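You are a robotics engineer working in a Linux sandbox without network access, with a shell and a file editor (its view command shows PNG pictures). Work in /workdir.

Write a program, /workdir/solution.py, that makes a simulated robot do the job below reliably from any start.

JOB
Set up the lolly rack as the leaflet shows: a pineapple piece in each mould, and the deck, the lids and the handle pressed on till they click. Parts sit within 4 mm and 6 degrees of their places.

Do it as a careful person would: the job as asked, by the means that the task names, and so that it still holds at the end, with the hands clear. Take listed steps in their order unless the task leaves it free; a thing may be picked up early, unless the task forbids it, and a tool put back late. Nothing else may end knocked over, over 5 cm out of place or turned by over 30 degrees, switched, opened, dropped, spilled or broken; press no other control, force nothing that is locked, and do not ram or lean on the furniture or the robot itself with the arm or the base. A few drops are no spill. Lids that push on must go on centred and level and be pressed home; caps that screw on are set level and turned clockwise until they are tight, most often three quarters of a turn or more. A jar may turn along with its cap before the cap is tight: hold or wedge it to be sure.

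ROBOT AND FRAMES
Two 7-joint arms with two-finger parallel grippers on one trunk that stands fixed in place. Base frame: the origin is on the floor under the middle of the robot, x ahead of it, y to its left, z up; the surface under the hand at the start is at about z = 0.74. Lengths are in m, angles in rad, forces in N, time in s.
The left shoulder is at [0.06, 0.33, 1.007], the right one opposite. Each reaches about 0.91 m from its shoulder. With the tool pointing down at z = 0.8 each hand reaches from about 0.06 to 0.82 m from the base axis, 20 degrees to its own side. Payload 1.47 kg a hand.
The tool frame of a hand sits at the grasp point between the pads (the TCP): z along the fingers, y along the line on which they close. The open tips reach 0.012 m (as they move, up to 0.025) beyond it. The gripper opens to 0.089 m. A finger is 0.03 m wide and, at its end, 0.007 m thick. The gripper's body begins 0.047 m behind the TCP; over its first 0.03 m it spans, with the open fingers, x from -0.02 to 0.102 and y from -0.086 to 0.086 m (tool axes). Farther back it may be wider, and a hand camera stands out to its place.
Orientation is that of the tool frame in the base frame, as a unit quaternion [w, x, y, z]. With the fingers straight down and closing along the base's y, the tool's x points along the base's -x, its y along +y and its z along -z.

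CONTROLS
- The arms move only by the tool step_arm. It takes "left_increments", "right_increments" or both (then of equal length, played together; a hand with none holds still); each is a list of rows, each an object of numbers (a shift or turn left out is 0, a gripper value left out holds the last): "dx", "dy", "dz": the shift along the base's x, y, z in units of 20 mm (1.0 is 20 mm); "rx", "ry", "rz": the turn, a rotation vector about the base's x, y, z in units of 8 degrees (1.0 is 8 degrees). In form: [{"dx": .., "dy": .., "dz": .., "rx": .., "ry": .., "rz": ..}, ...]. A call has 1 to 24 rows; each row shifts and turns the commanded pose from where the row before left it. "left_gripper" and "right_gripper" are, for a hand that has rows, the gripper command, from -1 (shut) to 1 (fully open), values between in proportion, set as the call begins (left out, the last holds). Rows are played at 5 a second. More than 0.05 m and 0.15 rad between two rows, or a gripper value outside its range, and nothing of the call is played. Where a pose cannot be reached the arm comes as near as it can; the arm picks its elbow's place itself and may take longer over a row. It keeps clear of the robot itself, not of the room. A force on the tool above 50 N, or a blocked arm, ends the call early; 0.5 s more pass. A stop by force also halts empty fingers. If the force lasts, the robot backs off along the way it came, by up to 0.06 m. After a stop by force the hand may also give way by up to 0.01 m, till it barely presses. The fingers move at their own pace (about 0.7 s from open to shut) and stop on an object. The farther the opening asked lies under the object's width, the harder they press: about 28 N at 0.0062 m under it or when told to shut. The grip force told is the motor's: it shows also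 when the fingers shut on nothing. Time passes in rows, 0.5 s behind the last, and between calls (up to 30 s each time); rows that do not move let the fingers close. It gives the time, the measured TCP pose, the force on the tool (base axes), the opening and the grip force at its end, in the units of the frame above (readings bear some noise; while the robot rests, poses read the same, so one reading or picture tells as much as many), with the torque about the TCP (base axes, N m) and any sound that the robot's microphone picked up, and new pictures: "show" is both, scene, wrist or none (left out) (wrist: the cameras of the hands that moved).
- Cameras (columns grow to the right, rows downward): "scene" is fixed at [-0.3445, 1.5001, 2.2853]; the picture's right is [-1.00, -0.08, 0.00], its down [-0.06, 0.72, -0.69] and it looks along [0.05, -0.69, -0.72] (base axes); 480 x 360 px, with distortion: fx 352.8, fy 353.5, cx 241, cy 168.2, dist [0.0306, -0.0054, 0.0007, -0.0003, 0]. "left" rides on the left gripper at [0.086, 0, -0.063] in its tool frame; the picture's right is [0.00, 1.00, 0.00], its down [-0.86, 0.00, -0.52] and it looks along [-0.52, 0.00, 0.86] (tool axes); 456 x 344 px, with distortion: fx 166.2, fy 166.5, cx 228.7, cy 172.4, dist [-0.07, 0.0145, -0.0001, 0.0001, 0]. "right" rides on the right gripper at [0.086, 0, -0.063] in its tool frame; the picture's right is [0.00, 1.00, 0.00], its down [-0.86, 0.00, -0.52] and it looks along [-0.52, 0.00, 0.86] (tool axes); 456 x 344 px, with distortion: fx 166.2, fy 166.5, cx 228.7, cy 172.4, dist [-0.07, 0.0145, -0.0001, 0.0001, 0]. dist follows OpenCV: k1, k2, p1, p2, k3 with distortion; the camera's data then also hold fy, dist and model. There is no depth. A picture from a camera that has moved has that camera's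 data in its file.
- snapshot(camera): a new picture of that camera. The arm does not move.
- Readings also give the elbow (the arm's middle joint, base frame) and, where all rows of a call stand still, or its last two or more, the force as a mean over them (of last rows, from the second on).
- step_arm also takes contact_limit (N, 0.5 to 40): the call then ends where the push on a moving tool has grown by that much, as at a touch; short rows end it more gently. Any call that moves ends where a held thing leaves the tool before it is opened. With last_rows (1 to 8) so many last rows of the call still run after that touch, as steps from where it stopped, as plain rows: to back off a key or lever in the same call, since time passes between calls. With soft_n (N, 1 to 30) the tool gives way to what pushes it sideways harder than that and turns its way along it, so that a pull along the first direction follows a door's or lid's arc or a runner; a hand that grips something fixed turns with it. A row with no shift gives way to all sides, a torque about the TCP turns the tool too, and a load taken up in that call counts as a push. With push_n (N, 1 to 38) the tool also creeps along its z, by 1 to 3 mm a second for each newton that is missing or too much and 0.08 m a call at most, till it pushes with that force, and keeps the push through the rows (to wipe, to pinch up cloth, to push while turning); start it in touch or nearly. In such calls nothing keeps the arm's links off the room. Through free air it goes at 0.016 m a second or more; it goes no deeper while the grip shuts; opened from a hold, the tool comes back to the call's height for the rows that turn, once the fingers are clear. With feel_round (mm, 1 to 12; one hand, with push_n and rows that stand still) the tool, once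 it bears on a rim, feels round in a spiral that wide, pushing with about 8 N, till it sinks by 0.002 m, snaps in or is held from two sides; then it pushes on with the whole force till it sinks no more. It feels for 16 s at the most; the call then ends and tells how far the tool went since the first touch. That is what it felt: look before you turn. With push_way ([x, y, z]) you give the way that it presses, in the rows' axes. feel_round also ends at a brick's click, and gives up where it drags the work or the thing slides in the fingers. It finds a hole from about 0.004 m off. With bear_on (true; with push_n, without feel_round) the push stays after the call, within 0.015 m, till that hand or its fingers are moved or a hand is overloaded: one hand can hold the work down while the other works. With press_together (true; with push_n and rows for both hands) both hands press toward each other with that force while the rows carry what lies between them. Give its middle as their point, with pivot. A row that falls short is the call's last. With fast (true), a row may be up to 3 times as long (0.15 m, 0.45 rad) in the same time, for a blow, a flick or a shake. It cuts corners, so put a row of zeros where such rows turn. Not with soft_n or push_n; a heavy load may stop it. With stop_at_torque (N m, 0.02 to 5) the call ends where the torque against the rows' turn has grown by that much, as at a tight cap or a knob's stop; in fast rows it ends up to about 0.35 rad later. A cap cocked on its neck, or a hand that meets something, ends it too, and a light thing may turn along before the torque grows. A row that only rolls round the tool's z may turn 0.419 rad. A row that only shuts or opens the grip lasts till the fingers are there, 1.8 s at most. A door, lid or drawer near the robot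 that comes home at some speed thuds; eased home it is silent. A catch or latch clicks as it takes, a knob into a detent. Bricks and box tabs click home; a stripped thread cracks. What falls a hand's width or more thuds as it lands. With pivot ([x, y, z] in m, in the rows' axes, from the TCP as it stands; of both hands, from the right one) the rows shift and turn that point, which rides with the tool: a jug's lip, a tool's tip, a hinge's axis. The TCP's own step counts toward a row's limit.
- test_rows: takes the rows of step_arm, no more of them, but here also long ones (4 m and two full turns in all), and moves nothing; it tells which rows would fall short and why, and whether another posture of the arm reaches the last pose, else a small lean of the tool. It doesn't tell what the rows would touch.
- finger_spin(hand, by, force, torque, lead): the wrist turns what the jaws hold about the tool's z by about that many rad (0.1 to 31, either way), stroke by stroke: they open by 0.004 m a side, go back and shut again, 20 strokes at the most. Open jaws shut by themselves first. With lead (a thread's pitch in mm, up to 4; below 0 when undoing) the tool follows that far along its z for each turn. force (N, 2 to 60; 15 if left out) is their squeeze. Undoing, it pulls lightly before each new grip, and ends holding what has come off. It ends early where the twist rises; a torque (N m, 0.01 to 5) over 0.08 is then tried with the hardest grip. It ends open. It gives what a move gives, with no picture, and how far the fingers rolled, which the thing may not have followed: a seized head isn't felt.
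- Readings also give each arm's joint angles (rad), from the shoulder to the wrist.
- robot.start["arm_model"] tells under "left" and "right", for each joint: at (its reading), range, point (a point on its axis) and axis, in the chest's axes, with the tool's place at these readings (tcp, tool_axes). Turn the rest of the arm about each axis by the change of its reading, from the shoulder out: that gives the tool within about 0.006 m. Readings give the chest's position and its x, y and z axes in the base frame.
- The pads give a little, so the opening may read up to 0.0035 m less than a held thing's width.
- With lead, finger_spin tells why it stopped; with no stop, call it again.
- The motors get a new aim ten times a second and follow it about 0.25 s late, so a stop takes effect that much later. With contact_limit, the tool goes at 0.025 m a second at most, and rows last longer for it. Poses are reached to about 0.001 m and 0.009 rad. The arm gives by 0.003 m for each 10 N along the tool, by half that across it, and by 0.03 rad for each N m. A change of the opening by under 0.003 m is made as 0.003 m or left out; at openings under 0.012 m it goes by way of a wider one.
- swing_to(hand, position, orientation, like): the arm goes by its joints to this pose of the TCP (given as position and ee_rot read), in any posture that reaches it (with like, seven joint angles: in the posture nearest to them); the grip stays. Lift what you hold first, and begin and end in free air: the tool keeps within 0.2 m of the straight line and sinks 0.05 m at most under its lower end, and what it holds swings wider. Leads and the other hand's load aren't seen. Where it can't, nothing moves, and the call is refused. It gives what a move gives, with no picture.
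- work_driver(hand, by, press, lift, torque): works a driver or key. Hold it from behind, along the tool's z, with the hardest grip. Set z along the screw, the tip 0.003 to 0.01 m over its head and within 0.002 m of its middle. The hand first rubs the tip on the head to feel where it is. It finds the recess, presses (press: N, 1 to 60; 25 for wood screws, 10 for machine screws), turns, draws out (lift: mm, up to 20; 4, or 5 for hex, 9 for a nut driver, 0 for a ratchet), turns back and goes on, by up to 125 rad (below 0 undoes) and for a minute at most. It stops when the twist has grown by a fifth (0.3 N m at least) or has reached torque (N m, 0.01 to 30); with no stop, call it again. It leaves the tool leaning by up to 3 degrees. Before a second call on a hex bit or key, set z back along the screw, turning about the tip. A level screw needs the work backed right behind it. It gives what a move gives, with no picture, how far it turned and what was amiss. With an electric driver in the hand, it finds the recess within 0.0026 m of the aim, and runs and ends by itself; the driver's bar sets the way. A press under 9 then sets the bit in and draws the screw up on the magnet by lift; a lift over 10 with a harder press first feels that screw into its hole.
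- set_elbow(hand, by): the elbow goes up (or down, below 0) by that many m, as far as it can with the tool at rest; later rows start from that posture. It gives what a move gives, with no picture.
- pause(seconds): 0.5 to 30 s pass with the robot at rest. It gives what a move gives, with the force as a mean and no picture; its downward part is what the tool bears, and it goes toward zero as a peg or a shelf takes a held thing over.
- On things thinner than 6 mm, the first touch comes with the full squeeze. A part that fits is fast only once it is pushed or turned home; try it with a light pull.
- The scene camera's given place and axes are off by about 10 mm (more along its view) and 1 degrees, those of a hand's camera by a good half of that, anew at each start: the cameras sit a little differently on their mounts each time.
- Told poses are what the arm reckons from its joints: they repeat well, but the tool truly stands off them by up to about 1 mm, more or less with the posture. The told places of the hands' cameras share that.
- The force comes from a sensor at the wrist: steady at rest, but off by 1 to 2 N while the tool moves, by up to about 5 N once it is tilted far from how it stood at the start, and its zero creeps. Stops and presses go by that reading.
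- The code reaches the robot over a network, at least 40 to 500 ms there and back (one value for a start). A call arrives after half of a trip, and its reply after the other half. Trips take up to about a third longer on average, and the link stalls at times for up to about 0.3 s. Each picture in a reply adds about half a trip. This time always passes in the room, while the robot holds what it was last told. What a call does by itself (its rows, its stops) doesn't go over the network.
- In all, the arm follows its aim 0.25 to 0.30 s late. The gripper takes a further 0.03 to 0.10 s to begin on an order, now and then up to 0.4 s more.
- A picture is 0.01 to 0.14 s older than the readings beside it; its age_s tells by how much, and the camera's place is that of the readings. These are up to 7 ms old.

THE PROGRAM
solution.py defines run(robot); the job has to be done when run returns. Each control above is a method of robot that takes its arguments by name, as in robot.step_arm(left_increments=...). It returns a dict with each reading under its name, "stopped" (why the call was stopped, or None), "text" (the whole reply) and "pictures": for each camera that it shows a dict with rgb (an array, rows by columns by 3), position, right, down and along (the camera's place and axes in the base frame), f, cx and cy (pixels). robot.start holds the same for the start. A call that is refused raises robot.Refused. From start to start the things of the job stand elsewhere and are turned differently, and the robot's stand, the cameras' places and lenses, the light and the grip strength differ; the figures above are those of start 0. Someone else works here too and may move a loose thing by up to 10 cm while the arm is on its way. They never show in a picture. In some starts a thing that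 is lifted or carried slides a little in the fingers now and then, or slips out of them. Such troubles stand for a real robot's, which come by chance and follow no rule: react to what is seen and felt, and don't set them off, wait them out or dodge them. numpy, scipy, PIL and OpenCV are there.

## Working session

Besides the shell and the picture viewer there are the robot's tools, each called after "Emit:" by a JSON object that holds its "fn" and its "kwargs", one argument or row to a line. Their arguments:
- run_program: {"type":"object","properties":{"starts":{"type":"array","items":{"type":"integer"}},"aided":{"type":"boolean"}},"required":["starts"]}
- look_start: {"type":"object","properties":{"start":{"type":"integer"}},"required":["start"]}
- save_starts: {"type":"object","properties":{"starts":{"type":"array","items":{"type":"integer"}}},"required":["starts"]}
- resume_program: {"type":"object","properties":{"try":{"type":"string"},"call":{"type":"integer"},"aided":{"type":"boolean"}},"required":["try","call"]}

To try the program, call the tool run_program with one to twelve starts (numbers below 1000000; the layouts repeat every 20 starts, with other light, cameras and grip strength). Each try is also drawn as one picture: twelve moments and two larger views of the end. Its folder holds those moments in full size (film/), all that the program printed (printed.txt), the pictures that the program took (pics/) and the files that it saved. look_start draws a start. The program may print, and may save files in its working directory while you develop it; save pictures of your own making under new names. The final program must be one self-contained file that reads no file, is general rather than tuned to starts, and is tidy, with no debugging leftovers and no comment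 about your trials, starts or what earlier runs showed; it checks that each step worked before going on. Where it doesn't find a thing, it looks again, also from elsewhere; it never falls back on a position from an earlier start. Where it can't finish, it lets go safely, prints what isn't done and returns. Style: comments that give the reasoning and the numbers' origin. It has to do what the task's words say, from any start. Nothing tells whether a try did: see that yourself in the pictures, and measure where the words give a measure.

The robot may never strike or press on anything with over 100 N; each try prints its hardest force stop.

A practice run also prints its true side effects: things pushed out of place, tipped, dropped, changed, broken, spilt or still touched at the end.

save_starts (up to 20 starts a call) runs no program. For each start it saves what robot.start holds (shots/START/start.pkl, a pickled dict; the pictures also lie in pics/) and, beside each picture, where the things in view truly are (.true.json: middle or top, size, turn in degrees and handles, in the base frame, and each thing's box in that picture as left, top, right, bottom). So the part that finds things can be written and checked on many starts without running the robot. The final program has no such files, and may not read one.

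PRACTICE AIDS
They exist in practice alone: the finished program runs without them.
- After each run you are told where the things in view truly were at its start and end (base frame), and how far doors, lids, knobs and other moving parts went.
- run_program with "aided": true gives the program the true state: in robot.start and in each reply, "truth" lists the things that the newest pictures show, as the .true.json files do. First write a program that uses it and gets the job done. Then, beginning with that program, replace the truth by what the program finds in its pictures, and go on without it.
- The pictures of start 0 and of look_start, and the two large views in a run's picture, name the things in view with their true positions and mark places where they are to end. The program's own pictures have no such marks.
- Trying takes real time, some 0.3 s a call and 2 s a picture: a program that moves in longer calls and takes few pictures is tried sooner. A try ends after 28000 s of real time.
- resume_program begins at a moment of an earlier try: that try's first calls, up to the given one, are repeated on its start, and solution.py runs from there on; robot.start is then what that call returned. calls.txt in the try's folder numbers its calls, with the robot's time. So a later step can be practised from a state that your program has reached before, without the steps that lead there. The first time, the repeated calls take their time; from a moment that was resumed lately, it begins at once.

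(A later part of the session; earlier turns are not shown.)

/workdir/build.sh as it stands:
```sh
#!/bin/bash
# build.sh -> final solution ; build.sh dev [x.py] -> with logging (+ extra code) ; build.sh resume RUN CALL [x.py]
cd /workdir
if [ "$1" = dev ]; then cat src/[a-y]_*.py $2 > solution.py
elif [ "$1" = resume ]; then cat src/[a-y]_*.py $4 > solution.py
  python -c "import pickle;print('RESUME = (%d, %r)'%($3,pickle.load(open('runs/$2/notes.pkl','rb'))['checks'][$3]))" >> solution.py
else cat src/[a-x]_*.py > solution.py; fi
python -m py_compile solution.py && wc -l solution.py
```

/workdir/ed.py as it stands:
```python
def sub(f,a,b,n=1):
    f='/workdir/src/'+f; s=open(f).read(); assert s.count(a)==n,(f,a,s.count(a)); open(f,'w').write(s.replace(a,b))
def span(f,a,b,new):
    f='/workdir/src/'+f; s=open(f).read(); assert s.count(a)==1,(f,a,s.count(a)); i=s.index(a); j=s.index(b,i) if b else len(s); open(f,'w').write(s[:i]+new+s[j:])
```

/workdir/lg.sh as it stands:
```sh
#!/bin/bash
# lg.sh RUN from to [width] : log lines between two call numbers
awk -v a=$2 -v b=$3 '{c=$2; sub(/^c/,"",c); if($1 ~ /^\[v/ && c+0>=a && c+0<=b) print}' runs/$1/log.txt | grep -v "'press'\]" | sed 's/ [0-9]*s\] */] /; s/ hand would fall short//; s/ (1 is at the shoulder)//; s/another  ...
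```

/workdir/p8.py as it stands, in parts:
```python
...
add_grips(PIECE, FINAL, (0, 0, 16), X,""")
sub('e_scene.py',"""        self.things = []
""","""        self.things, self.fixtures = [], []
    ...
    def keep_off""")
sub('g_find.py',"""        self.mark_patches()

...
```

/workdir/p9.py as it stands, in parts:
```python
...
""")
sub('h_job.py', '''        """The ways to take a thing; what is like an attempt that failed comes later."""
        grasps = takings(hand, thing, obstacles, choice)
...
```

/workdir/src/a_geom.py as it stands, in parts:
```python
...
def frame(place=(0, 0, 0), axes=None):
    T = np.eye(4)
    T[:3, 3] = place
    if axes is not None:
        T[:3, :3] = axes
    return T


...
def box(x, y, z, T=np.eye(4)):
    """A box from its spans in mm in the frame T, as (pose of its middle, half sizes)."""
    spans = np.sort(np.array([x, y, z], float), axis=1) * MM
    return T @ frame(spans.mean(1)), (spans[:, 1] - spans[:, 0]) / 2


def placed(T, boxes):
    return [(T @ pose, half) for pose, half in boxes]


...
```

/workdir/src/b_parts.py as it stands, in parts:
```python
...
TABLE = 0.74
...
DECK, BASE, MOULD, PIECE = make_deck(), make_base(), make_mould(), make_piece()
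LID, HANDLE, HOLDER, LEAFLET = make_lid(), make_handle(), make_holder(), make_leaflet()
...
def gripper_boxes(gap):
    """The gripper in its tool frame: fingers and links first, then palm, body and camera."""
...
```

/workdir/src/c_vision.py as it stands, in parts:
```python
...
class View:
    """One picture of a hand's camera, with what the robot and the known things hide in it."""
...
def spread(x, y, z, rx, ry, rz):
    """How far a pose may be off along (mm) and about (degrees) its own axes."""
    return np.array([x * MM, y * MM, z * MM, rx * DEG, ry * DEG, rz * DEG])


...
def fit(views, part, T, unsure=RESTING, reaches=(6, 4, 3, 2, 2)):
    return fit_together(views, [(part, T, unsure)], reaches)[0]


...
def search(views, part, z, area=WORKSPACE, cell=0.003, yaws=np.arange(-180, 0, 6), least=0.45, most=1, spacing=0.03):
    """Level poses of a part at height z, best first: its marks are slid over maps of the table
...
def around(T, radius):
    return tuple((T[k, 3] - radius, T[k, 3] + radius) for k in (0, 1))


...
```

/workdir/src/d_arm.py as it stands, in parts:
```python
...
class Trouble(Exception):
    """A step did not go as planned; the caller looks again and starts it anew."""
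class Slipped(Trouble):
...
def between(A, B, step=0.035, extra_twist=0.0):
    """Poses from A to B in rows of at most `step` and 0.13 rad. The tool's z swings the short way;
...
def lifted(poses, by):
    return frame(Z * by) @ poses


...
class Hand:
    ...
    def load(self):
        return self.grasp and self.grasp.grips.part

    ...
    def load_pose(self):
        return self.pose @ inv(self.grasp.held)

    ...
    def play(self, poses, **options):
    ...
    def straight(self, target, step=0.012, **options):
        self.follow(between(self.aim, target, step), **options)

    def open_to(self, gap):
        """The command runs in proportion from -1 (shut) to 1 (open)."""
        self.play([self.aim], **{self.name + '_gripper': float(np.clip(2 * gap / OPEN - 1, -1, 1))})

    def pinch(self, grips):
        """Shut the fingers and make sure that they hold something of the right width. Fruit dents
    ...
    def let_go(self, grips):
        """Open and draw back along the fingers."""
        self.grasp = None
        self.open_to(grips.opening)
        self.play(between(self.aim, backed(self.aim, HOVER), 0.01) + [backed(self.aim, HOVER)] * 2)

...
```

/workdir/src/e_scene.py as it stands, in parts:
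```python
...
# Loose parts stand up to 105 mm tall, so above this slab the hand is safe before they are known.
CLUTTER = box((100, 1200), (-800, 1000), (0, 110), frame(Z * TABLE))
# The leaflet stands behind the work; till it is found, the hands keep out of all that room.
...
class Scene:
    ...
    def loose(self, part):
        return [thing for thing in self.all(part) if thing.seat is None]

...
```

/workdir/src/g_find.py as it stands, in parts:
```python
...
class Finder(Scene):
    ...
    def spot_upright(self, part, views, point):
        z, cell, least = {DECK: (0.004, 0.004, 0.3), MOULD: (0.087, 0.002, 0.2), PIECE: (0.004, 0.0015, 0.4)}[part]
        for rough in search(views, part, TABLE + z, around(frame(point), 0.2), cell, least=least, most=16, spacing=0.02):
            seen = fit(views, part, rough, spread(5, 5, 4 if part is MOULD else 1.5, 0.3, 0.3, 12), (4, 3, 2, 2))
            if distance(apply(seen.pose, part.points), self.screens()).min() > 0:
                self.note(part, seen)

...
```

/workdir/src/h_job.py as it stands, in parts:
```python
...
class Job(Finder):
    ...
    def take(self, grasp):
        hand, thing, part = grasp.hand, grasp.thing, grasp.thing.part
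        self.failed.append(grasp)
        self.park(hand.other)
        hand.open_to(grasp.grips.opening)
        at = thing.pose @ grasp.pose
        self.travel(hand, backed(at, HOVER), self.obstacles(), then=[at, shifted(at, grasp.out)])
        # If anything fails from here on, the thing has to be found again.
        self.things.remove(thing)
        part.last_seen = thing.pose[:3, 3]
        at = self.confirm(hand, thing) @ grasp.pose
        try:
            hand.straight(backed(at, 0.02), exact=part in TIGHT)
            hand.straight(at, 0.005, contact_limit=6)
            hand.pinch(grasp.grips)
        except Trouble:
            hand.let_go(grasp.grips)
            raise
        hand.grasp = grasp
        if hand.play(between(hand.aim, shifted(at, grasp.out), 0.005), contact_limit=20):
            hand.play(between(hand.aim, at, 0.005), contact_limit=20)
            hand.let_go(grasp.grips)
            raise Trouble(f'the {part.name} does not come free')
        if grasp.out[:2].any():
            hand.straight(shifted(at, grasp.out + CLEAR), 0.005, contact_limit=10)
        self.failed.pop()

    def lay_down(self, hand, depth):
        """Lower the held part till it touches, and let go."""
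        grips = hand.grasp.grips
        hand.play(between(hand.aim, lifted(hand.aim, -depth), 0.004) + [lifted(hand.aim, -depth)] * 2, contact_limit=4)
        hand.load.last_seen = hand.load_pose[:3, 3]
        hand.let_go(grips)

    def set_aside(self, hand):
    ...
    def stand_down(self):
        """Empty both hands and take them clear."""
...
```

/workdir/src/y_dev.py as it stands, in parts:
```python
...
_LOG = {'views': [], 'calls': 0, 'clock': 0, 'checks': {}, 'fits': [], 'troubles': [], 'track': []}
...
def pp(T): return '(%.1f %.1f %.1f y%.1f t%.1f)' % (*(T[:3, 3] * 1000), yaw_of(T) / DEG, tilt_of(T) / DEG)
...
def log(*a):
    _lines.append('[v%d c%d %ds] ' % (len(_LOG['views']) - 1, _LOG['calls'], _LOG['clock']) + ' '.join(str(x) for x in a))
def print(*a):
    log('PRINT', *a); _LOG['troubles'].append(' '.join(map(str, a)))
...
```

```bash
cd /workdir && ./lg.sh 021_start11 299 325 200 | cut -c1-190 | head -30; echo; ./lg.sh 021_start14 312 335 | head -30; echo;  ./lg.sh 021_start9 340 362 | head -30
```

```text
[v58 c304] fit#60 confirm pineapple piece (386.0 202.0 743.5 y-84.6 t0.0) [0.2, 0.2, -0.1, 0.0, 0.0, -0.9] 0.73 22
[v58 c306] ['take'] left [386.1, 201.5, 784.0] F [-0.3, 0.3, 0.5] [-0.04, -0.09, 0.01] gap 0.038 0.1 stopped in row 4 (left hand): the force  
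[v58 c306] let_go 
[v58 c308] PRINT starting over: the left hand did not get there: stopped in row 4 (left hand): the force on the tool changed by as much as was asked; the commanded pose now lies on the row's
[v58 c308] advance pineapple piece open 5 known 4  CHECKPOINT 308
[v62 c323] fit#61 spot_upright pineapple piece (345.6 199.4 744.1 y-76.1 t0.0) [0.9, 0.7, 0.1, 0.0, 0.0, 1.9] 0.50 52
[v62 c323] fit#62 spot_upright pineapple piece (392.4 231.0 743.3 y-93.0 t0.0) [0.4, 1.2, -0.7, 0.0, -0.0, 9.0] 0.45 60
[v62 c323] fit#63 spot_upright pineapple piece (347.0 146.1 743.6 y-100.6 t0.0) [-1.2, -1.1, -0.4, -0.0, 0.0, 1.4] 0.53 61
[v62 c323] fit#64 spot_upright pineapple piece (342.2 263.7 743.8 y-89.5 t0.0) [-2.0, 0.4, -0.2, -0.0, 0.0, 0.5] 0.58 51
[v62 c323] fit#65 spot_upright pineapple piece (388.8 145.4 744.1 y-93.2 t0.0) [0.6, 0.7, 0.1, 0.0, 0.0, 8.8] 0.63 97
[v62 c323] take right (388.8 145.4 744.1 y-93.2 t0.0) final g0 w24 cost 0.0 tilt 0 out [ 0.  0. 30.]

[v63 c314] ['take', 'pinch'] left [678.4, 578.4, 841.2] F [0.7, 0.7, -0.5] [-0.09, 0.08, 0.07] gap 0.0316 27.6  
[v63 c315] advance mould open 2 known 1  CHECKPOINT 315
[v63 c315] put left (600.0 217.5 831.3 y-90.7 t0.1) tilt 20
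[v64 c318] fit#83 check_rack deck (635.7 216.8 796.3 y-90.7 t0.1) [0.4, -0.3, -0.1, -0.0, -0.0, -0.1] 1.00 64
[v64 c321] PRINT starting over: the left hand did not get there: stopped in row 13 (left hand): the force on the tool changed by as much as was asked; the commanded pose 
[v64 c321] advance mould open 2 known 1  CHECKPOINT 321
[v64 c321] put left (599.7 217.2 831.3 y-90.7 t0.1) tilt 20
[v66 c330] fit#84 check_load mould (599.5 218.2 934.0 y-90.9 t6.2) [-1.1, 0.0, -2.1, 0.1, 6.2, 0.0] 0.69 27
[v66 c330] fit#85 check_load mould (601.5 217.2 935.1 y-88.9 t5.1) [-0.1, 2.1, -1.0, -0.6, 5.1, 2.1] 0.62 26
[v66 c330] fit#86 check_load mould (599.7 218.6 933.7 y-91.4 t6.2) [-4.8, 0.3, -0.4, 0.3, 21.2, -0.6] 0.69 27
[v66 c330] fit#87 check_load mould (601.7 217.5 934.9 y-88.4 t5.3) [2.9, 2.3, -2.0, -0.9, -9.8, 2.4] 0.67 28
[v66 c330] fit#88 check_rack deck (636.2 216.9 796.5 y-90.6 t0.1) [-0.2, 0.5, 0.1, 0.0, 0.0, 0.1] 1.00 167
[v66 c333] probe (599.9 218.0 832.6 y-90.3 t0.4) lag [-0.5, 0.5, -0.6, -0.2, -0.3, 0.3] stop
[v66 c333] let_go (599.9 218.0 832.6 y-90.3 t0.4)

[v64 c340] ['take', 'pinch'] left [475.7, 142.8, 775.8] F [0.5, -0.9, -0.2] [0.14, 0.05, 0.04] gap 0.0223 0.1  
[v64 c341] ['take', 'pinch'] left [475.7, 142.8, 775.8] F [0.4, -0.8, -0.1] [0.12, 0.04, 0.03] gap 0.0173 0.1  
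[v64 c342] ['take', 'pinch'] left [475.7, 142.8, 775.8] F [0.4, -0.7, -0.2] [0.12, 0.04, 0.04] gap 0.0211 0.0  
[v64 c343] ['take', 'pinch'] left [475.7, 142.8, 775.8] F [0.4, -0.8, -0.2] [0.12, 0.03, 0.04] gap 0.0163 0.0  
[v64 c344] ['take', 'pinch'] left [475.7, 142.8, 775.8] F [0.3, -0.7, -0.1] [0.1, 0.03, 0.04] gap 0.0204 0.0  
[v64 c345] ['take', 'pinch'] left [475.7, 142.8, 775.8] F [0.4, -0.9, -0.1] [0.14, 0.04, 0.04] gap 0.0151 0.0  
[v64 c345] let_go 
[v64 c347] PRINT starting over: the left hand did not get hold of the pineapple piece
[v64 c347] advance pineapple piece open 3 known 2  CHECKPOINT 347
[v68 c362] fit#65 spot_upright pineapple piece (444.3 260.5 743.5 y-94.8 t0.0) [-1.1, -0.1, -0.5, 0.0, -0.0, 7.2] 0.68 28
[v68 c362] fit#66 spot_upright pineapple piece (484.3 197.3 743.4 y-96.6 t0.0) [-1.1, 1.0, -0.6, 0.0, -0.0, 5.4] 0.58 64
[v68 c362] fit#67 spot_upright pineapple piece (436.5 174.6 744.5 y-84.2 t0.0) [-0.4, 1.4, 0.5, 0.0, 0.0, -6.2] 0.47 54
[v68 c362] take left (436.5 174.6 744.5 y-84.2 t0.0) final g0 w24 cost 0.0 tilt 0 out [ 0.  0. 30.]
```

```bash
cd /workdir && for r in 017_start7 017_start9 017_start12 018_start7 018_start14 018_start16 021_start14; do echo "== $r"; grep -B6 "slipped" runs/$r/log.txt | grep -E "pinch|held|slipped" | cut -c1-150 | sed 's/F \[[^]]*\] \[[^]]*\]//' ; done; ./lg.sh 021_start14 112 165 | grep -v "fit#.*measure_rack" | head -40
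```

```text
== 017_start7
[v42 c210 415s]    ['take', 'pinch'] left [578.6, 581.4, 841.0]  gap 0.0316 28.0  
[v43 c217 437s] PRINT starting over: the mould slipped from the left hand
== 017_start9
[v26 c109 206s]    ['take', 'pinch'] left [529.8, 500.8, 775.1]  gap 0.0079 28.4  
[v26 c110 208s]    ['take'] left [529.9, 500.6, 805.7]  gap 0.0 22.5 stopped in row 7 (left hand): the held t 
[v26 c110 208s] PRINT starting over: the deck slipped from the left hand
[v75 c369 687s]    ['put', 'travel'] left [605.3, 214.4, 873.9]  gap 0.0 21.6 stopped in row 14 (left hand): the 
[v75 c369 687s] PRINT starting over: the deck slipped from the left hand
== 017_start12
[v185 c1024 1606s]    ['put', 'travel'] left [477.6, 321.0, 1028.6]  gap 0.0 22.9 stopped in row 10 (left han
[v185 c1024 1606s] PRINT starting over: the handle slipped from the left hand
== 018_start7
[v33 c158 318s]    ['take', 'pinch'] left [773.8, 465.4, 834.6]  gap 0.0319 28.0  
[v33 c159 323s]    ['take'] left [773.9, 465.9, 934.8]  gap 0.0 21.3 stopped in row 20 (left hand): the held  
[v33 c159 323s] PRINT starting over: the mould slipped from the left hand
== 018_start14
== 018_start16
== 021_start14
[v26 c113 209s]    ['take', 'pinch'] left [580.4, 499.9, 775.4]  gap 0.008 28.2  
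[v26 c116 213s]    ['put', 'travel'] left [580.5, 499.0, 928.7]  gap 0.0 22.6 stopped in row 5 (left hand): the h
[v26 c116 213s] PRINT starting over: the deck slipped from the left hand
[v35 c157 283s]    ['take', 'pinch'] left [579.3, 501.5, 776.0]  gap 0.008 27.7  
[v35 c158 284s]    ['take'] left [579.0, 501.0, 803.3]  gap 0.0 23.0 stopped in row 7 (left hand): the held t 
[v35 c158 284s] PRINT starting over: the deck slipped from the left hand
[v26 c113] ['take', 'pinch'] left [580.4, 499.9, 775.4] F [0.1, -0.4, -0.3] [0.05, 0.03, 0.03] gap 0.008 28.2  
[v26 c114] advance deck open 1 known 0  CHECKPOINT 114
[v26 c114] put left (636.6 216.5 796.7 y-90.5 t0.2) tilt 0
[v26 c116] ['put', 'travel'] left [580.5, 499.0, 928.7] F [0.5, -0.6, 0.2] [0.06, 0.08, 0.01] gap 0.0 22.6 stopped in row 5 (left hand): the held t 
[v26 c116] PRINT starting over: the deck slipped from the left hand
[v26 c116] advance deck open 1 known 0  CHECKPOINT 116
[v30 c131] fit#16 spot_upright deck (579.9 500.6 745.4 y-89.6 t0.0) [-1.6, -0.8, 1.4, 0.0, -0.0, 0.4] 0.94 734
[v30 c131] fit#17 spot_upright deck (579.3 568.5 745.7 y-89.6 t0.0) [2.5, -1.3, 1.7, 0.0, -0.0, 0.4] 0.61 465
[v30 c131] fit#18 spot_upright deck (580.4 432.7 745.7 y-89.6 t0.0) [-1.6, -0.3, 1.7, -0.0, 0.0, 0.4] 0.64 440
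[v30 c131] fit#19 spot_upright deck (573.2 361.3 746.1 y-95.5 t0.1) [-2.3, 0.4, 2.1, 0.1, -0.1, 0.5] 0.26 123
[v30 c131] fit#20 spot_upright deck (578.9 636.6 745.6 y-89.6 t0.0) [2.5, 2.2, 1.6, 0.0, 0.0, 0.4] 0.39 247
[v30 c131] fit#21 spot_upright deck (580.9 364.7 745.6 y-89.6 t0.0) [-2.9, -11.5, 1.6, -0.0, -0.0, -5.6] 0.41 209
[v30 c131] fit#25 spot_upright deck (507.9 500.1 745.6 y-89.6 t0.1) [-1.0, -8.7, 1.6, 0.1, 0.0, 0.4] 0.39 268
[v30 c131] fit#30 spot_upright deck (579.9 504.1 745.4 y-89.5 t0.1) [15.0, 3.2, 1.4, -0.0, -0.0, 0.5] 0.55 424
[v34 c147] take left (579.9 500.6 745.4 y-89.6 t0.0) final g0 w8 cost 0.0 tilt 0 out [ 0.  0. 40.]
[v35 c152] fit#33 confirm deck (580.0 500.6 745.2 y-89.6 t0.0) [0.0, 0.1, -0.2, -0.0, -0.0, -0.0] 0.93 134
[v35 c157] ['take', 'pinch'] left [579.3, 501.5, 776.0] F [0.5, -0.3, 0.0] [0.01, 0.09, 0.0] gap 0.008 27.7  
[v35 c158] ['take'] left [579.0, 501.0, 803.3] F [0.4, -0.1, 0.2] [0.0, 0.06, 0.0] gap 0.0 23.0 stopped in row 7 (left hand): the held t 
[v35 c158] PRINT starting over: the deck slipped from the left hand
[v35 c158] advance deck open 1 known 0  CHECKPOINT 158
```

```bash
cd /workdir && cat > p10.py <<'EOF'
from ed import *
sub('e_scene.py', "CLUTTER = box((100, 1200), (-800, 1000), (0, 110), frame(Z * TABLE))", "CLUTTER = box((100, 1200), (-800, 1000), (-740, 110), frame(Z * TABLE))")
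sub('h_job.py', """        hand.play(between(hand.aim, lifted(hand.aim, -depth), 0.004) + [lifted(hand.aim, -depth)] * 2, contact_limit=4)
        hand.load.last_seen = hand.load_pose[:3, 3]
        hand.let_go(grips)
""", """        try:
            hand.play(between(hand.aim, lifted(hand.aim, -depth), 0.003) + [lifted(hand.aim, -depth)] * 2, contact_limit=4)
            hand.load.last_seen = hand.load_pose[:3, 3]
        finally:
            hand.let_go(grips)
""")
sub('h_job.py', """            hand.straight(at, 0.005, contact_limit=6)
            hand.pinch(grasp.grips)
        except Trouble:
            hand.let_go(grasp.grips)
            raise
        hand.grasp = grasp
""", """            # A stop comes 0.25 s late, so fruit, which dents from 7 N, is approached at 7 mm a second.
            hand.straight(at, 0.0014 if part is PIECE else 0.005, contact_limit=3 if part is PIECE else 6)
            hand.pinch(grasp.grips)
        except Trouble:
            hand.let_go(grasp.grips)
            raise
        hand.grasp = grasp
""")
sub('g_find.py', """        for rough in search(views, part, TABLE + z, around(frame(point), 0.2), cell, least=least, most=16, spacing=0.02):
            seen = fit(views, part, rough, spread(5, 5, 4 if part is MOULD else 1.5, 0.3, 0.3, 12), (4, 3, 2, 2))
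            if distance""", """        fits = [fit(views, part, rough, spread(5, 5, 4 if part is MOULD else 1.5, 0.3, 0.3, 12), (4, 3, 2, 2))
                for rough in search(views, part, TABLE + z, around(frame(point), 0.2), cell, least=least, most=16, spacing=0.02)]
        for seen in sorted(fits, key=lambda seen: -seen.support):       # a fit that overlaps a better one is its echo
            if distance""")
EOF
python p10.py && cat > x6.py <<'EOF'
# ---- drop test: each kind of part is let fall once, somewhere on its way ----
LIMIT = 5200
_drop = {}
_send2 = Hand.send
KINDS = globals().get('KINDS', (DECK, MOULD, PIECE, LID, HANDLE))
def send(self, poses, **k):
    if not _drop:
        rng = np.random.default_rng(int(abs(self.robot.start['left_position'][0]) * 1e5) + globals().get('SEED', 0))
        for p in KINDS: _drop[p] = [int(rng.integers(0, 6)) if p in (MOULD, PIECE, LID) else 0, rng.uniform(0.03, 0.5 if p is not PIECE else 0.3), None]
    d = _drop.get(self.load) if self.load else None
    who = [f.name for f in _tb.extract_stack()[:-1]]
    if d and d[0] >= 0 and not self.other.load and 'press' not in who and 'lower' not in who:
        if d[2] is not self.grasp:
            if d[2] is not None: d[0] = max(d[0] - 1, 0)
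            d[2] = self.grasp
        if d[0] == 0:
            way = np.cumsum(np.linalg.norm(np.diff([T[:3, 3] for T in [self.aim] + poses], axis=0), axis=1))
            if way[-1] >= d[1]:
                n = int(np.argmax(way >= d[1])) + 1; d[0] = -1
                _send2(self, poses[:n], **k)
                log('DROP', self.load.name, pp(self.load_pose))
                g = self.grasp; self.grasp = None
                gap = self.gap
                self.open_to(gap + 0.012); self.play([self.aim] * 2); self.open_to(0 if g.grips.part is not PIECE else gap); self.grasp = g
                raise Slipped(self)
            d[1] -= way[-1]
    return _send2(self, poses, **k)
Hand.send = send
_seat_one = Job.seat_one
def seat_one(self, part):
    t = _LOG['clock']
    try: _seat_one(self, part)
    except Trouble as e:
        print('FAILED', part.name, e)
        if part in (DECK, HANDLE): raise
        self.stand_down(); seat = self.open_seats[part].pop(); part.last_seen = None
        for later in (PIECE, LID) if part is MOULD else ():
            self.open_seats[later] = [s for s in self.open_seats[later] if not np.allclose(s[:2, 3], seat[:2, 3])]
Job.seat_one = seat_one
_seek = Job.seek
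def seek(self, part, wanted):
    before = len(self.loose(part)); c = _LOG['calls']
    _seek(self, part, wanted)
    if _LOG['calls'] > c:
        log('SEEK', part.name, before, '->', len(self.loose(part)), 'of', wanted, 'calls', _LOG['calls'] - c)
        self.blank = getattr(self, 'blank', 0) + 1 if not self.loose(part) else 0
        if self.blank >= 2:
            self.blank = 0; raise KeyError
Job.seek = seek
_seat_two = Job.seat_one
def seat_one(self, part):
    try: _seat_two(self, part)
    except KeyError:
        print('FAILED', part.name, 'not found')
        if part in (DECK, HANDLE): raise Trouble('lost')
        seat = self.open_seats[part].pop(); part.last_seen = None
        for later in (PIECE, LID) if part is MOULD else ():
            self.open_seats[later] = [s for s in self.open_seats[later] if not np.allclose(s[:2, 3], seat[:2, 3])]
Job.seat_one = seat_one
EOF
./build.sh dev x6.py; cat src/c_vision.py
```

```text
2201 solution.py


# ------------------------------------------------------------------------------------------------
# Seeing
# ------------------------------------------------------------------------------------------------

# Mixes of red, green and blue that are about 0 on grey and high on the part, to locate edges by.
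CONTRAST = {'yellow': (.5, .5, -1), 'green': (-.5, 1, -.5), 'blue': (-.5, -.5, 1), 'red': (1, -1.3, .3),
            'wood': (1, 0, -1), 'rim': (0, 0, 1)}


def sample(image, pixels, outside=0):
    """Interpolated values of an image at any array of pixel positions."""
    flat = np.ascontiguousarray(pixels.reshape(-1, 2), np.float32)
    rows = np.resize(flat, (len(flat) // 1024 + 1, 1024, 2))
    values = cv2.remap(image, rows, None, cv2.INTER_LINEAR, borderValue=outside)
    return values.ravel()[:len(flat)].reshape(pixels.shape[:-1])


def ramp(value, low, high):
    return np.clip((value - low) / (high - low), 0, 1)


class View:
    """One picture of a hand's camera, with what the robot and the known things hide in it."""
    ray_tables = {}

    def __init__(self, picture, hand, robot_boxes):
        self.hand, self.tool, self.robot_boxes = hand, hand.pose, robot_boxes
        u, _, v = np.linalg.svd(np.c_[picture['right'], picture['down'], picture['along']])
        self.told = frame(picture['position'], u @ v)
        self.focal = np.array([picture['f'], picture.get('fy', picture['f'])])
        self.centre = np.array([picture['cx'], picture['cy']]) - 0.5      # told from the pixels' corners
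        self.dist = np.array(picture.get('dist', np.zeros(5)), float)
        rgb = np.asarray(picture['rgb'], np.float32)
        self.height, self.width = rgb.shape[:2]
        # The table is grey and fills most of the view, so its pixels tell the colour cast.
        few = rgb[::4, ::4].reshape(-1, 3)
        grey = few[(np.ptp(few, axis=1) < 0.2 * few.max(1)) & (few.min(1) > 70) & (few.max(1) < 235)]
        cast = np.median(grey / grey.mean(1, keepdims=True), axis=0) if len(grey) > 200 else 1
        self.rgb = (rgb / cast).astype(np.float32)
        self.maps, self.depth = {}, None

    @property
    def pose(self):
        return self.told @ self.hand.mount_fix

    def project(self, points, pose=None):
        pose = self.pose if pose is None else pose
        q = (points - pose[:3, 3]) @ pose[:3, :3]
        ahead = np.maximum(q[..., 2], 0.4 * np.hypot(q[..., 0], q[..., 1]) + 1e-6)
        x, y = q[..., 0] / ahead, q[..., 1] / ahead
        k1, k2, p1, p2, k3 = self.dist
        r2 = x * x + y * y
        radial = 1 + r2 * (k1 + r2 * (k2 + r2 * k3))
        return np.stack([x * radial + 2 * p1 * x * y + p2 * (r2 + 2 * x * x),
                         y * radial + 2 * p2 * x * y + p1 * (r2 + 2 * y * y)], -1) * self.focal + self.centre

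    def rays(self):
        key = (self.width, *self.focal, *self.centre, *self.dist)
        if key not in self.ray_tables:
            pixels = np.dstack(np.meshgrid(np.arange(self.width), np.arange(self.height))).astype(float)
            flat = cv2.undistortPoints(((pixels - self.centre) / self.focal).reshape(-1, 1, 2), np.eye(3), self.dist)
            self.ray_tables[key] = unit(np.c_[flat[:, 0], np.ones(len(flat))]).astype(np.float32)
        return self.ray_tables[key]

    def hide(self, boxes=()):
        """Note for each pixel how far off the first box is, the robot's own included."""
        rays, depth = self.rays(), np.full(self.width * self.height, 9, np.float32)
        for pose, half in self.robot_boxes + list(boxes):
            local = inv(pose) @ self.pose
            start, size = local[:3, 3], np.linalg.norm(half)
            if (np.abs(start) < half + 0.004).all():
                continue
            # Only rays that meet the ball around the box can meet the box.
            along = rays @ (-local[:3, :3].T @ start).astype(np.float32)
            some = np.flatnonzero(along > np.sqrt(start @ start - size ** 2) if start @ start > size ** 2 else along < 9)
            slope = 1 / (local[:3, :3] @ rays[some].T + 1e-9)
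            a, b = (-half - start)[:, None] * slope, (half - start)[:, None] * slope
            enter, leave = np.minimum(a, b).max(0), np.maximum(a, b).min(0)
            depth[some] = np.minimum(depth[some], np.where((enter < leave) & (enter > 0), enter, 9))
        self.depth = cv2.erode(depth.reshape(self.height, self.width), np.ones((5, 5), np.uint8))
        self.depth[:2] = self.depth[-2:] = self.depth[:, :2] = self.depth[:, -2:] = 0
        return self

    def sees(self, points, pixels=None, slack=0.004):
        pixels = self.project(points) if pixels is None else pixels
        return np.linalg.norm(points - self.pose[:3, 3], axis=-1) < sample(self.depth, np.round(pixels)) + slack

    def colour(self, name):
        """How surely each pixel has this colour, 0 to 1. Ratios make it independent of the light;
        the ramps lie midway between the parts' colours and those of table, trays and wood."""
        if name not in self.maps:
            r, g, b = cv2.split(cv2.GaussianBlur(self.rgb, (0, 0), 0.5))
            hue = (g - b) / np.maximum(r - b, 1)                # red 0.1, wood 0.55, yellow 0.8
            if name == 'green':
                share = ramp((g - np.maximum(r, b)) / (g + 25), 0.07, 0.19)
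            elif name == 'blue':
                share = ramp((b - np.maximum(r, 0.8 * g)) / (b + 25), 0.13, 0.25)
            elif name == 'yellow':
                share = ramp((np.minimum(r, g) - b) / (r + 25), 0.2, 0.34) * ramp(hue, 0.58, 0.66) * ramp(r - 0.8 * g, 0, 10)
            elif name == 'red':
                share = ramp((r - g) / (r + 25), 0.22, 0.38) * ramp(-hue, -0.42, -0.3)
            elif name == 'wood':
                share = ramp((r - b) / (r + 25), 0.1, 0.22) * ramp(hue, 0.3, 0.4) * ramp(-hue, -0.74, -0.66)
            else:
                pale = np.minimum(np.minimum(r, g), b)
                around = cv2.morphologyEx(pale, cv2.MORPH_OPEN, cv2.getStructuringElement(cv2.MORPH_ELLIPSE, (9, 9)))
                share = ramp((pale - around) / (pale + 25), 0.04, 0.14) * ramp(pale, 90, 130)
            self.maps[name] = share.astype(np.float32)
        return self.maps[name]

    def contrast(self, name):
        if (name, 'edge') not in self.maps:
            self.maps[name, 'edge'] = self.rgb @ np.array(CONTRAST[name], np.float32)
        return self.maps[name, 'edge']

    def silhouette(self, part, T, fine=1):
        """The part's mask, `fine` times finer than the picture, and the pixel of its corner."""
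        solids = [self.project(apply(T, solid)) for solid in part.solids]
        faces = [[self.project(apply(T, ring)) for ring in face] for face in part.faces]
        every = np.vstack(solids + [face[0] for face in faces])
        size = np.array([self.width, self.height])
        corner = np.clip(np.floor(every.min(0)) - 4, 0, size - 1).astype(int)
        span = np.clip(np.ceil(every.max(0)) + 5, 1, size).astype(int) - corner
        mask = np.zeros(np.maximum(span[::-1], 1) * fine, np.uint8)

        def sixteenths(pixels):
            return np.round((pixels - corner + 0.5) * fine * 16 - 8).astype(np.int32)
        for solid in solids:
            cv2.fillConvexPoly(mask, cv2.convexHull(sixteenths(solid)), 1, shift=4)
        for face in faces:
            cv2.fillPoly(mask, [sixteenths(ring) for ring in face], 1, shift=4)
        return mask, corner

    def outline(self, part, T):
        """Those edge points of the part that show as its outline: indices, pixels, outward normals."""
        points = apply(T, part.points)
        pixels = self.project(points)
        along = unit(self.project(points + 1e-4 * part.tangents @ T[:3, :3].T) - pixels)
        normals = along[:, ::-1] * (1, -1)
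        shown = self.sees(points, pixels)
        if part.solids and shown.any():
            mask, corner = self.silhouette(part, T, 4)

            def inside(step):
                return sample(mask, np.round((pixels + step * normals - corner + 0.5) * 4 - 0.5)).astype(int)
            outward = inside(-0.4) - inside(0.4)
            normals = normals * outward[:, None]
            shown &= (outward != 0) & (inside(2) == 0) & (inside(-1.2) == 1)
        return np.flatnonzero(shown), pixels[shown], normals[shown]

    def edges(self, part, T, reach):
        """Look across the expected outline for the real one. Gives the points' indices, the
        pixels found, the normals, and how many points should have shown."""
        index, pixels, normals = self.outline(part, T)
        # Close by, a pixel is finer than the shapes are known, so all is measured in larger steps.
        zoom = np.maximum(1, 0.19 / np.linalg.norm(apply(T, part.points[index]) - self.pose[:3, 3], axis=1))[:, None]
        normals = normals * zoom
        steps = np.arange(-reach - 3, reach + 3.01, 0.5)
        across = pixels[:, None] + steps[:, None] * normals[:, None]
        profile, share = sample(self.contrast(part.colour), across), sample(self.colour(part.colour), across)
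        if part.colour == 'rim':
            strength = profile[:, 5:-5] - (profile[:, :-10] + profile[:, 10:]) / 2
            likely = (share[:, 5:-5] > 0.4) | (zoom > 1.2)
        else:
            strength = profile[:, 3:-7] - profile[:, 7:-3]
            likely = (np.maximum(share[:, 1:-9], share[:, 3:-7]) > 0.5) & (share[:, 10:] < 0.5)
        steps = steps[5:-5]
        before, peak, after = strength[:, :-2], strength[:, 1:-1], strength[:, 2:]
        score = peak * np.exp(-0.5 * (steps[1:-1] / reach) ** 2)
        score *= likely[:, 1:-1] & (peak >= before) & (peak >= after) & (peak > 6)
        rows, best = np.arange(len(index)), score.argmax(1)
        a, b, c = before[rows, best], peak[rows, best], after[rows, best]
        offset = steps[1:-1][best] + 0.25 * (a - c) / np.minimum(a - 2 * b + c, -1e-3)
        found = score[rows, best] > 0
        return index[found], (pixels + offset[:, None] * normals)[found], (normals / zoom ** 2)[found], len(index)


def small_move(x):
    return frame(x[:3], turn(x[3:6]))


def spread(x, y, z, rx, ry, rz):
    """How far a pose may be off along (mm) and about (degrees) its own axes."""
    return np.array([x * MM, y * MM, z * MM, rx * DEG, ry * DEG, rz * DEG])


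ANY = spread(20, 20, 20, 20, 20, 20)
RESTING = spread(20, 20, 1, 0.3, 0.3, 15)
MOUNT = spread(7, 7, 10, 0.7, 0.7, 0.7)       # as the robot's data sheet gives it


class Fit:
    """A part's pose, how many points of its outline should show there, and how many were found."""

    def __init__(self, pose, expected, count):
        self.pose, self.expected, self.count, self.support = pose, expected, count, count / max(expected, 1)

    def good(self, support=0.6, count=20):
        return self.support >= support and self.count >= count


def fit_together(views, items, reaches=(6, 4, 3, 2, 2), calibrate=None):
    """Move each (part, pose, spread) till its outline lies on the edges in the views. With
    `calibrate`, the true mount of that hand's camera is found along with the poses."""
    sigma = np.concatenate([item[2] for item in items] + [MOUNT] * bool(calibrate))
    x = np.zeros(len(sigma))
    if calibrate:
        x[-6:] = np.r_[calibrate.mount_fix[:3, 3], turn_of(calibrate.mount_fix[:3, :3])]

    def pose(k):
        return items[k][1] @ small_move(x[6 * k:6 * k + 6])

    def misses(k, view, index, pixels, normals):
        points = apply(pose(k), items[k][0].points[index])
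        return ((view.project(points) - pixels) * normals).sum(1)

    for reach in reaches:
        found = [(k, view, view.edges(items[k][0], pose(k), reach)) for k in range(len(items)) for view in views]
        tolerated = max(0.35, reach / 4)
        for _ in range(3):
            normal, pull = np.diag(1 / sigma ** 2), -x / sigma ** 2
            for k, view, (index, pixels, normals, _) in found:
                if not len(index):
                    continue
                miss, points = misses(k, view, index, pixels, normals), items[k][0].points[index]
                world = apply(pose(k), points)
                # Change of each miss with a shift of its point along the base's axes.
                slope = np.stack([((view.project(world + 1e-5 * axis) - pixels) * normals).sum(1) - miss
                                  for axis in (X, Y, Z)], 1) / 1e-5
                jacobian = np.zeros((len(miss), len(x)))
                own = slope @ pose(k)[:3, :3]
                jacobian[:, 6 * k:6 * k + 6] = np.c_[slope @ items[k][1][:3, :3], np.cross(points, own)]
                if calibrate:
                    seen = slope @ view.pose[:3, :3]
                    jacobian[:, -6:] = -np.c_[seen, np.cross(apply(inv(view.pose), world), seen)]
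                # Neighbouring edge points err alike, so each counts as if it were 1 px unsure.
                weight = 1 / (1 + (miss / tolerated) ** 2)
                normal += jacobian.T @ (jacobian * weight[:, None])
                pull -= jacobian.T @ (miss * weight)
            x += np.linalg.solve(normal, pull)
            if calibrate:
                calibrate.mount_fix = small_move(x[-6:])
    hits, expected = np.zeros((2, len(items)))
    for k, view, (index, pixels, normals, shown) in found:
        hits[k] += (np.abs(misses(k, view, index, pixels, normals)) < 1).sum()
        expected[k] += shown
    return [Fit(pose(k), expected[k], hits[k]) for k in range(len(items))]


def fit(views, part, T, unsure=RESTING, reaches=(6, 4, 3, 2, 2)):
    return fit_together(views, [(part, T, unsure)], reaches)[0]


WORKSPACE = ((0.15, 1.05), (-0.65, 0.9))


def search(views, part, z, area=WORKSPACE, cell=0.003, yaws=np.arange(-180, 0, 6), least=0.45, most=1, spacing=0.03):
    """Level poses of a part at height z, best first: its marks are slid over maps of the table
    that hold, for each colour and height, how well the views agree on that colour there."""
    margin = int(max(np.linalg.norm(np.vstack(m[2:]), axis=1).max() for m in part.marks) * MM / cell) + 2
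    xs, ys = (np.arange(low - margin * cell, high + margin * cell, cell) for low, high in area)
    layers = []
    for colour, height, on, off in part.marks:
        points = lattice(xs, ys, [z + height * MM])
        total, count = np.zeros((2, len(points)), np.float32)
        for view in views:
            pixels = view.project(points)
            seen = view.sees(points, pixels)
            total += seen * sample(view.colour(colour), pixels)
            count += seen
        layer = (total / np.maximum(count, 1)).reshape(len(xs), len(ys))
        if colour == 'rim':
            layer = cv2.dilate(layer, np.ones((3, 3), np.uint8))
        layers.append(cv2.GaussianBlur(layer, (0, 0), 0.7))
    shape = len(xs) - 2 * margin, len(ys) - 2 * margin
    best, best_yaw = np.full(shape, -1, np.float32), np.zeros(shape)
    counts = [sum(len(mark[k]) for mark in part.marks) for k in (2, 3)]
    for yaw in yaws * DEG:
        score = np.zeros(shape, np.float32)
        for layer, (_, _, on, off) in zip(layers, part.marks):
            for points, weight in ((on, 1 / counts[0]), (off, -1 / counts[1])):
                for i, j in np.round(points @ turn(Z * yaw)[:2, :2].T * MM / cell).astype(int) + margin:
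                    score += np.float32(weight) * layer[i:i + shape[0], j:j + shape[1]]
        best_yaw[score > best] = yaw
        best = np.maximum(best, score)
    poses = []
    while len(poses) < most and best.max() > least:
        i, j = np.unravel_index(best.argmax(), shape)
        poses.append(level(xs[i + margin], ys[j + margin], z, best_yaw[i, j]))
        cv2.circle(best, (int(j), int(i)), int(spacing / cell), -1, -1)
    return poses


def around(T, radius):
    return tuple((T[k, 3] - radius, T[k, 3] + radius) for k in (0, 1))


def hull(views, colour, low, high, cell, grow=0):
    """Which cells of a block of space have the colour in every view that sees them, two at least."""
    spans = [np.arange(a, b, cell) for a, b in zip(low, high)]
    points = lattice(*spans)
    alive, count = np.arange(len(points)), np.zeros(len(points), int)
    for view in views:
        pixels = view.project(points[alive])
        share = cv2.dilate(view.colour(colour), np.ones((2 * grow + 1,) * 2, np.uint8))
        seen = view.sees(points[alive], pixels, slack=0)
        count[alive] += seen
        alive = alive[~seen | (sample(share, pixels) > 0.3)]
    filled = np.zeros(len(points), bool)
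    filled[alive] = count[alive] >= max(2, len(views) // 3)
    return filled.reshape([len(span) for span in spans])


def clumps(views, colour, area, known=(), least=12, top=0.1):
    """The middles of the lumps of a colour that the known boxes do not account for, largest first."""
    low, cell = np.array([area[0][0], area[1][0], TABLE + 0.004]), 0.005
    filled = hull(views, colour, low, (area[0][1], area[1][1], TABLE + top), cell, grow=1)
    cells = np.argwhere(filled)
    filled[tuple(cells[distance(low + cells * cell, known) < 0.012].T)] = False
    labels, count = ndimage.label(ndimage.binary_dilation(filled))
    groups = sorted((np.argwhere(filled & (labels == k + 1)) for k in range(count)), key=len, reverse=True)
    return [low + cell * group.mean(0) for group in groups if len(group) >= least]


def locate(views, part, point, solid=(), taken=(), tries=6):
    """The pose of a part that lies anyhow near a point. Random poses are bred till the part's edges
    lie within the space that has its colour; the best few are then fitted to the pictures."""
    size = np.linalg.norm(part.points, axis=1).max()
    cell, low = size / 26, point - 1.5 * size
    filled = hull(views, part.colour, low, point + 1.5 * size, cell)
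    cells = low + cell * np.argwhere(filled)
    free = (distance(cells, list(solid) + [TABLE_BOX]) > -0.001) & (distance(cells, taken) > 0.001)
    filled[filled] = free
    seeds = cells[free & (np.linalg.norm(cells - point, axis=1) < 0.6 * size)]
    if len(seeds) < 10:
        return Fit(frame(point), 0, 0)
    outside = np.minimum(ndimage.distance_transform_edt(~filled), 5)
    chance = np.random.default_rng(len(seeds))
    body = chance.permutation(part.points)
    picks = [0]
    for _ in range(47):             # 48 edge points, each as far as can be from those before
        picks.append(np.linalg.norm(body[:, None] - body[picks], axis=-1).min(1).argmax())
    middle = body.mean(0)

    def misfit(places, axes):
        index = ((body[picks] - middle) @ axes.swapaxes(1, 2) + places[:, None] - low) / cell
        return ndimage.map_coordinates(outside, index.transpose(2, 0, 1), order=1, cval=5).mean(1)

    poses, broods = [], [(1500, 10), (375, 15), (94, 25)]
    for place, axes, _ in zip(*breed(misfit, chance.choice(seeds, 6000), random_axes(chance, 6000), size / 16, 0.25, broods)):
        T = frame(place, axes) @ frame(-middle)
        gaps = np.array([apart(twin_nearest(T, other), other) for other in poses]).reshape(-1, 2)
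        if len(poses) < tries and (gaps / (0.008, 25 * DEG)).max(1).min(initial=2) > 1:
            poses.append(T)
    fits = [fit(views, part, T, ANY, (5, 3, 2)) for T in poses]
    return fit(views, part, max(fits, key=lambda f: f.support * f.count).pose, ANY, (3, 2, 2))


def mould_match(views, places, axes):
    """How well moulds in these poses agree with the views: up to 1.5 for the share of the rim that
    shows as a bright line, and up to 1 for that of the sides that are paler than what is beside them."""
    ring, along = places[:, None] + MOULD.points[::2] @ axes.swapaxes(1, 2), MOULD.tangents[::2] @ axes.swapaxes(1, 2)
    depths = np.linspace(-0.012, -0.078, 6)
    spine, sums = places[:, None] + depths[:, None] * axes[:, None, :, 2], np.zeros((4, len(places)))
    for view in views:
        def light(points):
            return np.log(sample(view.contrast('rim'), view.project(points)) + 25)
        eye, seen, on = view.pose[:3, 3], view.sees(ring), light(ring)
        aside = 0.018 * np.linalg.norm(ring - eye, axis=-1, keepdims=True) * unit(np.cross(along, ring - eye))     # 3 px
        ridge = np.maximum(on - np.maximum(light(ring + aside), light(ring - aside)), 0)
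        sums[:2] += (seen * np.tanh(ridge / 0.1) * ramp(on, np.log(120), np.log(150))).mean(1), seen.mean(1)
        # Half the body's width as it is seen: the rounded section tapers by 3 degrees a side.
        across = unit(np.cross(axes[:, :, 2], places - eye))
        facing = np.abs((across[:, None] @ axes)[:, 0, :2])
        half = (facing @ (0.019, 0.008) + 0.007)[:, None] + np.tan(3 * DEG) * depths
        for side in (across, -across):
            inner, outer = (spine + (half + step)[..., None] * side[:, None] for step in (-0.0018, 0.0018))
            seen = view.sees(outer)
            sums[2:] += (seen * np.tanh((light(inner) - light(outer)) / 0.08)).mean(1) / 2, seen.mean(1) / 2
    return (1.5, 1) @ (sums[::2] / (np.maximum(sums[1::2], 2) + 0.3))


def locate_moulds(views, point, radius, solid, most):
    """(Match, pose), the best first, for moulds that lie anyhow near a point. Being clear, they fill
    no space with a colour; poses are bred from the spots that most views show on a bright line."""
    seeds = lattice(*(np.arange(-radius, radius, 0.003) + point[k] for k in (0, 1)), TABLE + np.arange(0.018, 0.12, 0.003))
    bright, count = np.zeros((2, len(seeds)))
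    for view in views:
        pixels = view.project(seeds)
        seen = view.sees(seeds, pixels, slack=0)
        bright += seen * sample(cv2.dilate(view.colour('rim'), np.ones((2, 2), np.uint8)), pixels)
        count += seen
    bright /= np.maximum(count, 3)
    seeds = seeds[np.argsort(-bright)[:(bright > 0.55).sum()]]
    seeds = seeds[distance(seeds, solid) > 0.004]
    wall = np.vstack([raised(rounded(52 + 0.1 * z, 30 + 0.1 * z, 7, along=(2, 1), arc=1), z) for z in (0, -42, -84)])
    chance, found, n = np.random.default_rng(len(seeds)), [], 20000
    while len(found) < most and len(seeds):
        near = np.linalg.norm(seeds - seeds[0], axis=1) < 0.035
        some, seeds = seeds[near], seeds[~near]
        if len(some) < 6:
            continue
        boxes = [b for b in solid + [TABLE_BOX] if distance(some[:1], [b])[0] < 0.14]

        def fault(places, axes):
            """A mould neither sinks into things nor floats over them by more than the tray's 18 mm."""
            gap = distance(places[:, None] + wall @ axes.swapaxes(1, 2), boxes).min(1)
            return 40 * np.maximum(-0.002 - gap, 0) + 20 * np.maximum(gap - 0.021, 0)

        # It rests on a broad or a narrow side or on its foot, or leans a little from there.
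        rests = np.c_[chance.choice((0, 90), n), chance.choice((87, 87, 0), n), chance.uniform(0, 360, n)]
        leans = turn(chance.normal(size=(n, 3)) * chance.choice((0.1, 0.4), (n, 1)))
        axes = leans @ Rotation.from_euler('zxz', rests, degrees=True).as_matrix()
        places = chance.choice(some, n) - (axes @ chance.choice(MOULD.points, n)[..., None])[..., 0]
        keep = np.flatnonzero(fault(places, axes) < 0.2)[:4000]
        if len(keep) >= 200:
            places, axes, cost = breed(lambda *pose: fault(*pose) - mould_match(views, *pose), places[keep], axes[keep], 0.003, 0.25,
                                       [(1000, 8), (250, 12), (60, 12), (15, 12), (4, 12), (1, 12)])
            found.append((-cost[0], frame(places[0], axes[0])))
    return sorted(found, key=lambda pair: -pair[0])
```

```bash
cd /workdir && grep -n "truth" x5.py; cat >> x6.py <<'EOF'
def view(self):
    reply = self.robot.snapshot(camera=self.name)
    robot = placed(self.pose, gripper_boxes(self.gap)) + placed(self.other.pose, gripper_boxes(self.other.gap))
    v = View(reply['pictures'][self.name], self, robot); _LOG['views'][-1]['truth'] = reply.get('truth')
    return v
Hand.view = view
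EOF
./build.sh dev x6.py
```

```text
2:_truth = [None]
7:    _LOG['views'][-1]['truth'] = r.get('truth')
2207 solution.py
```

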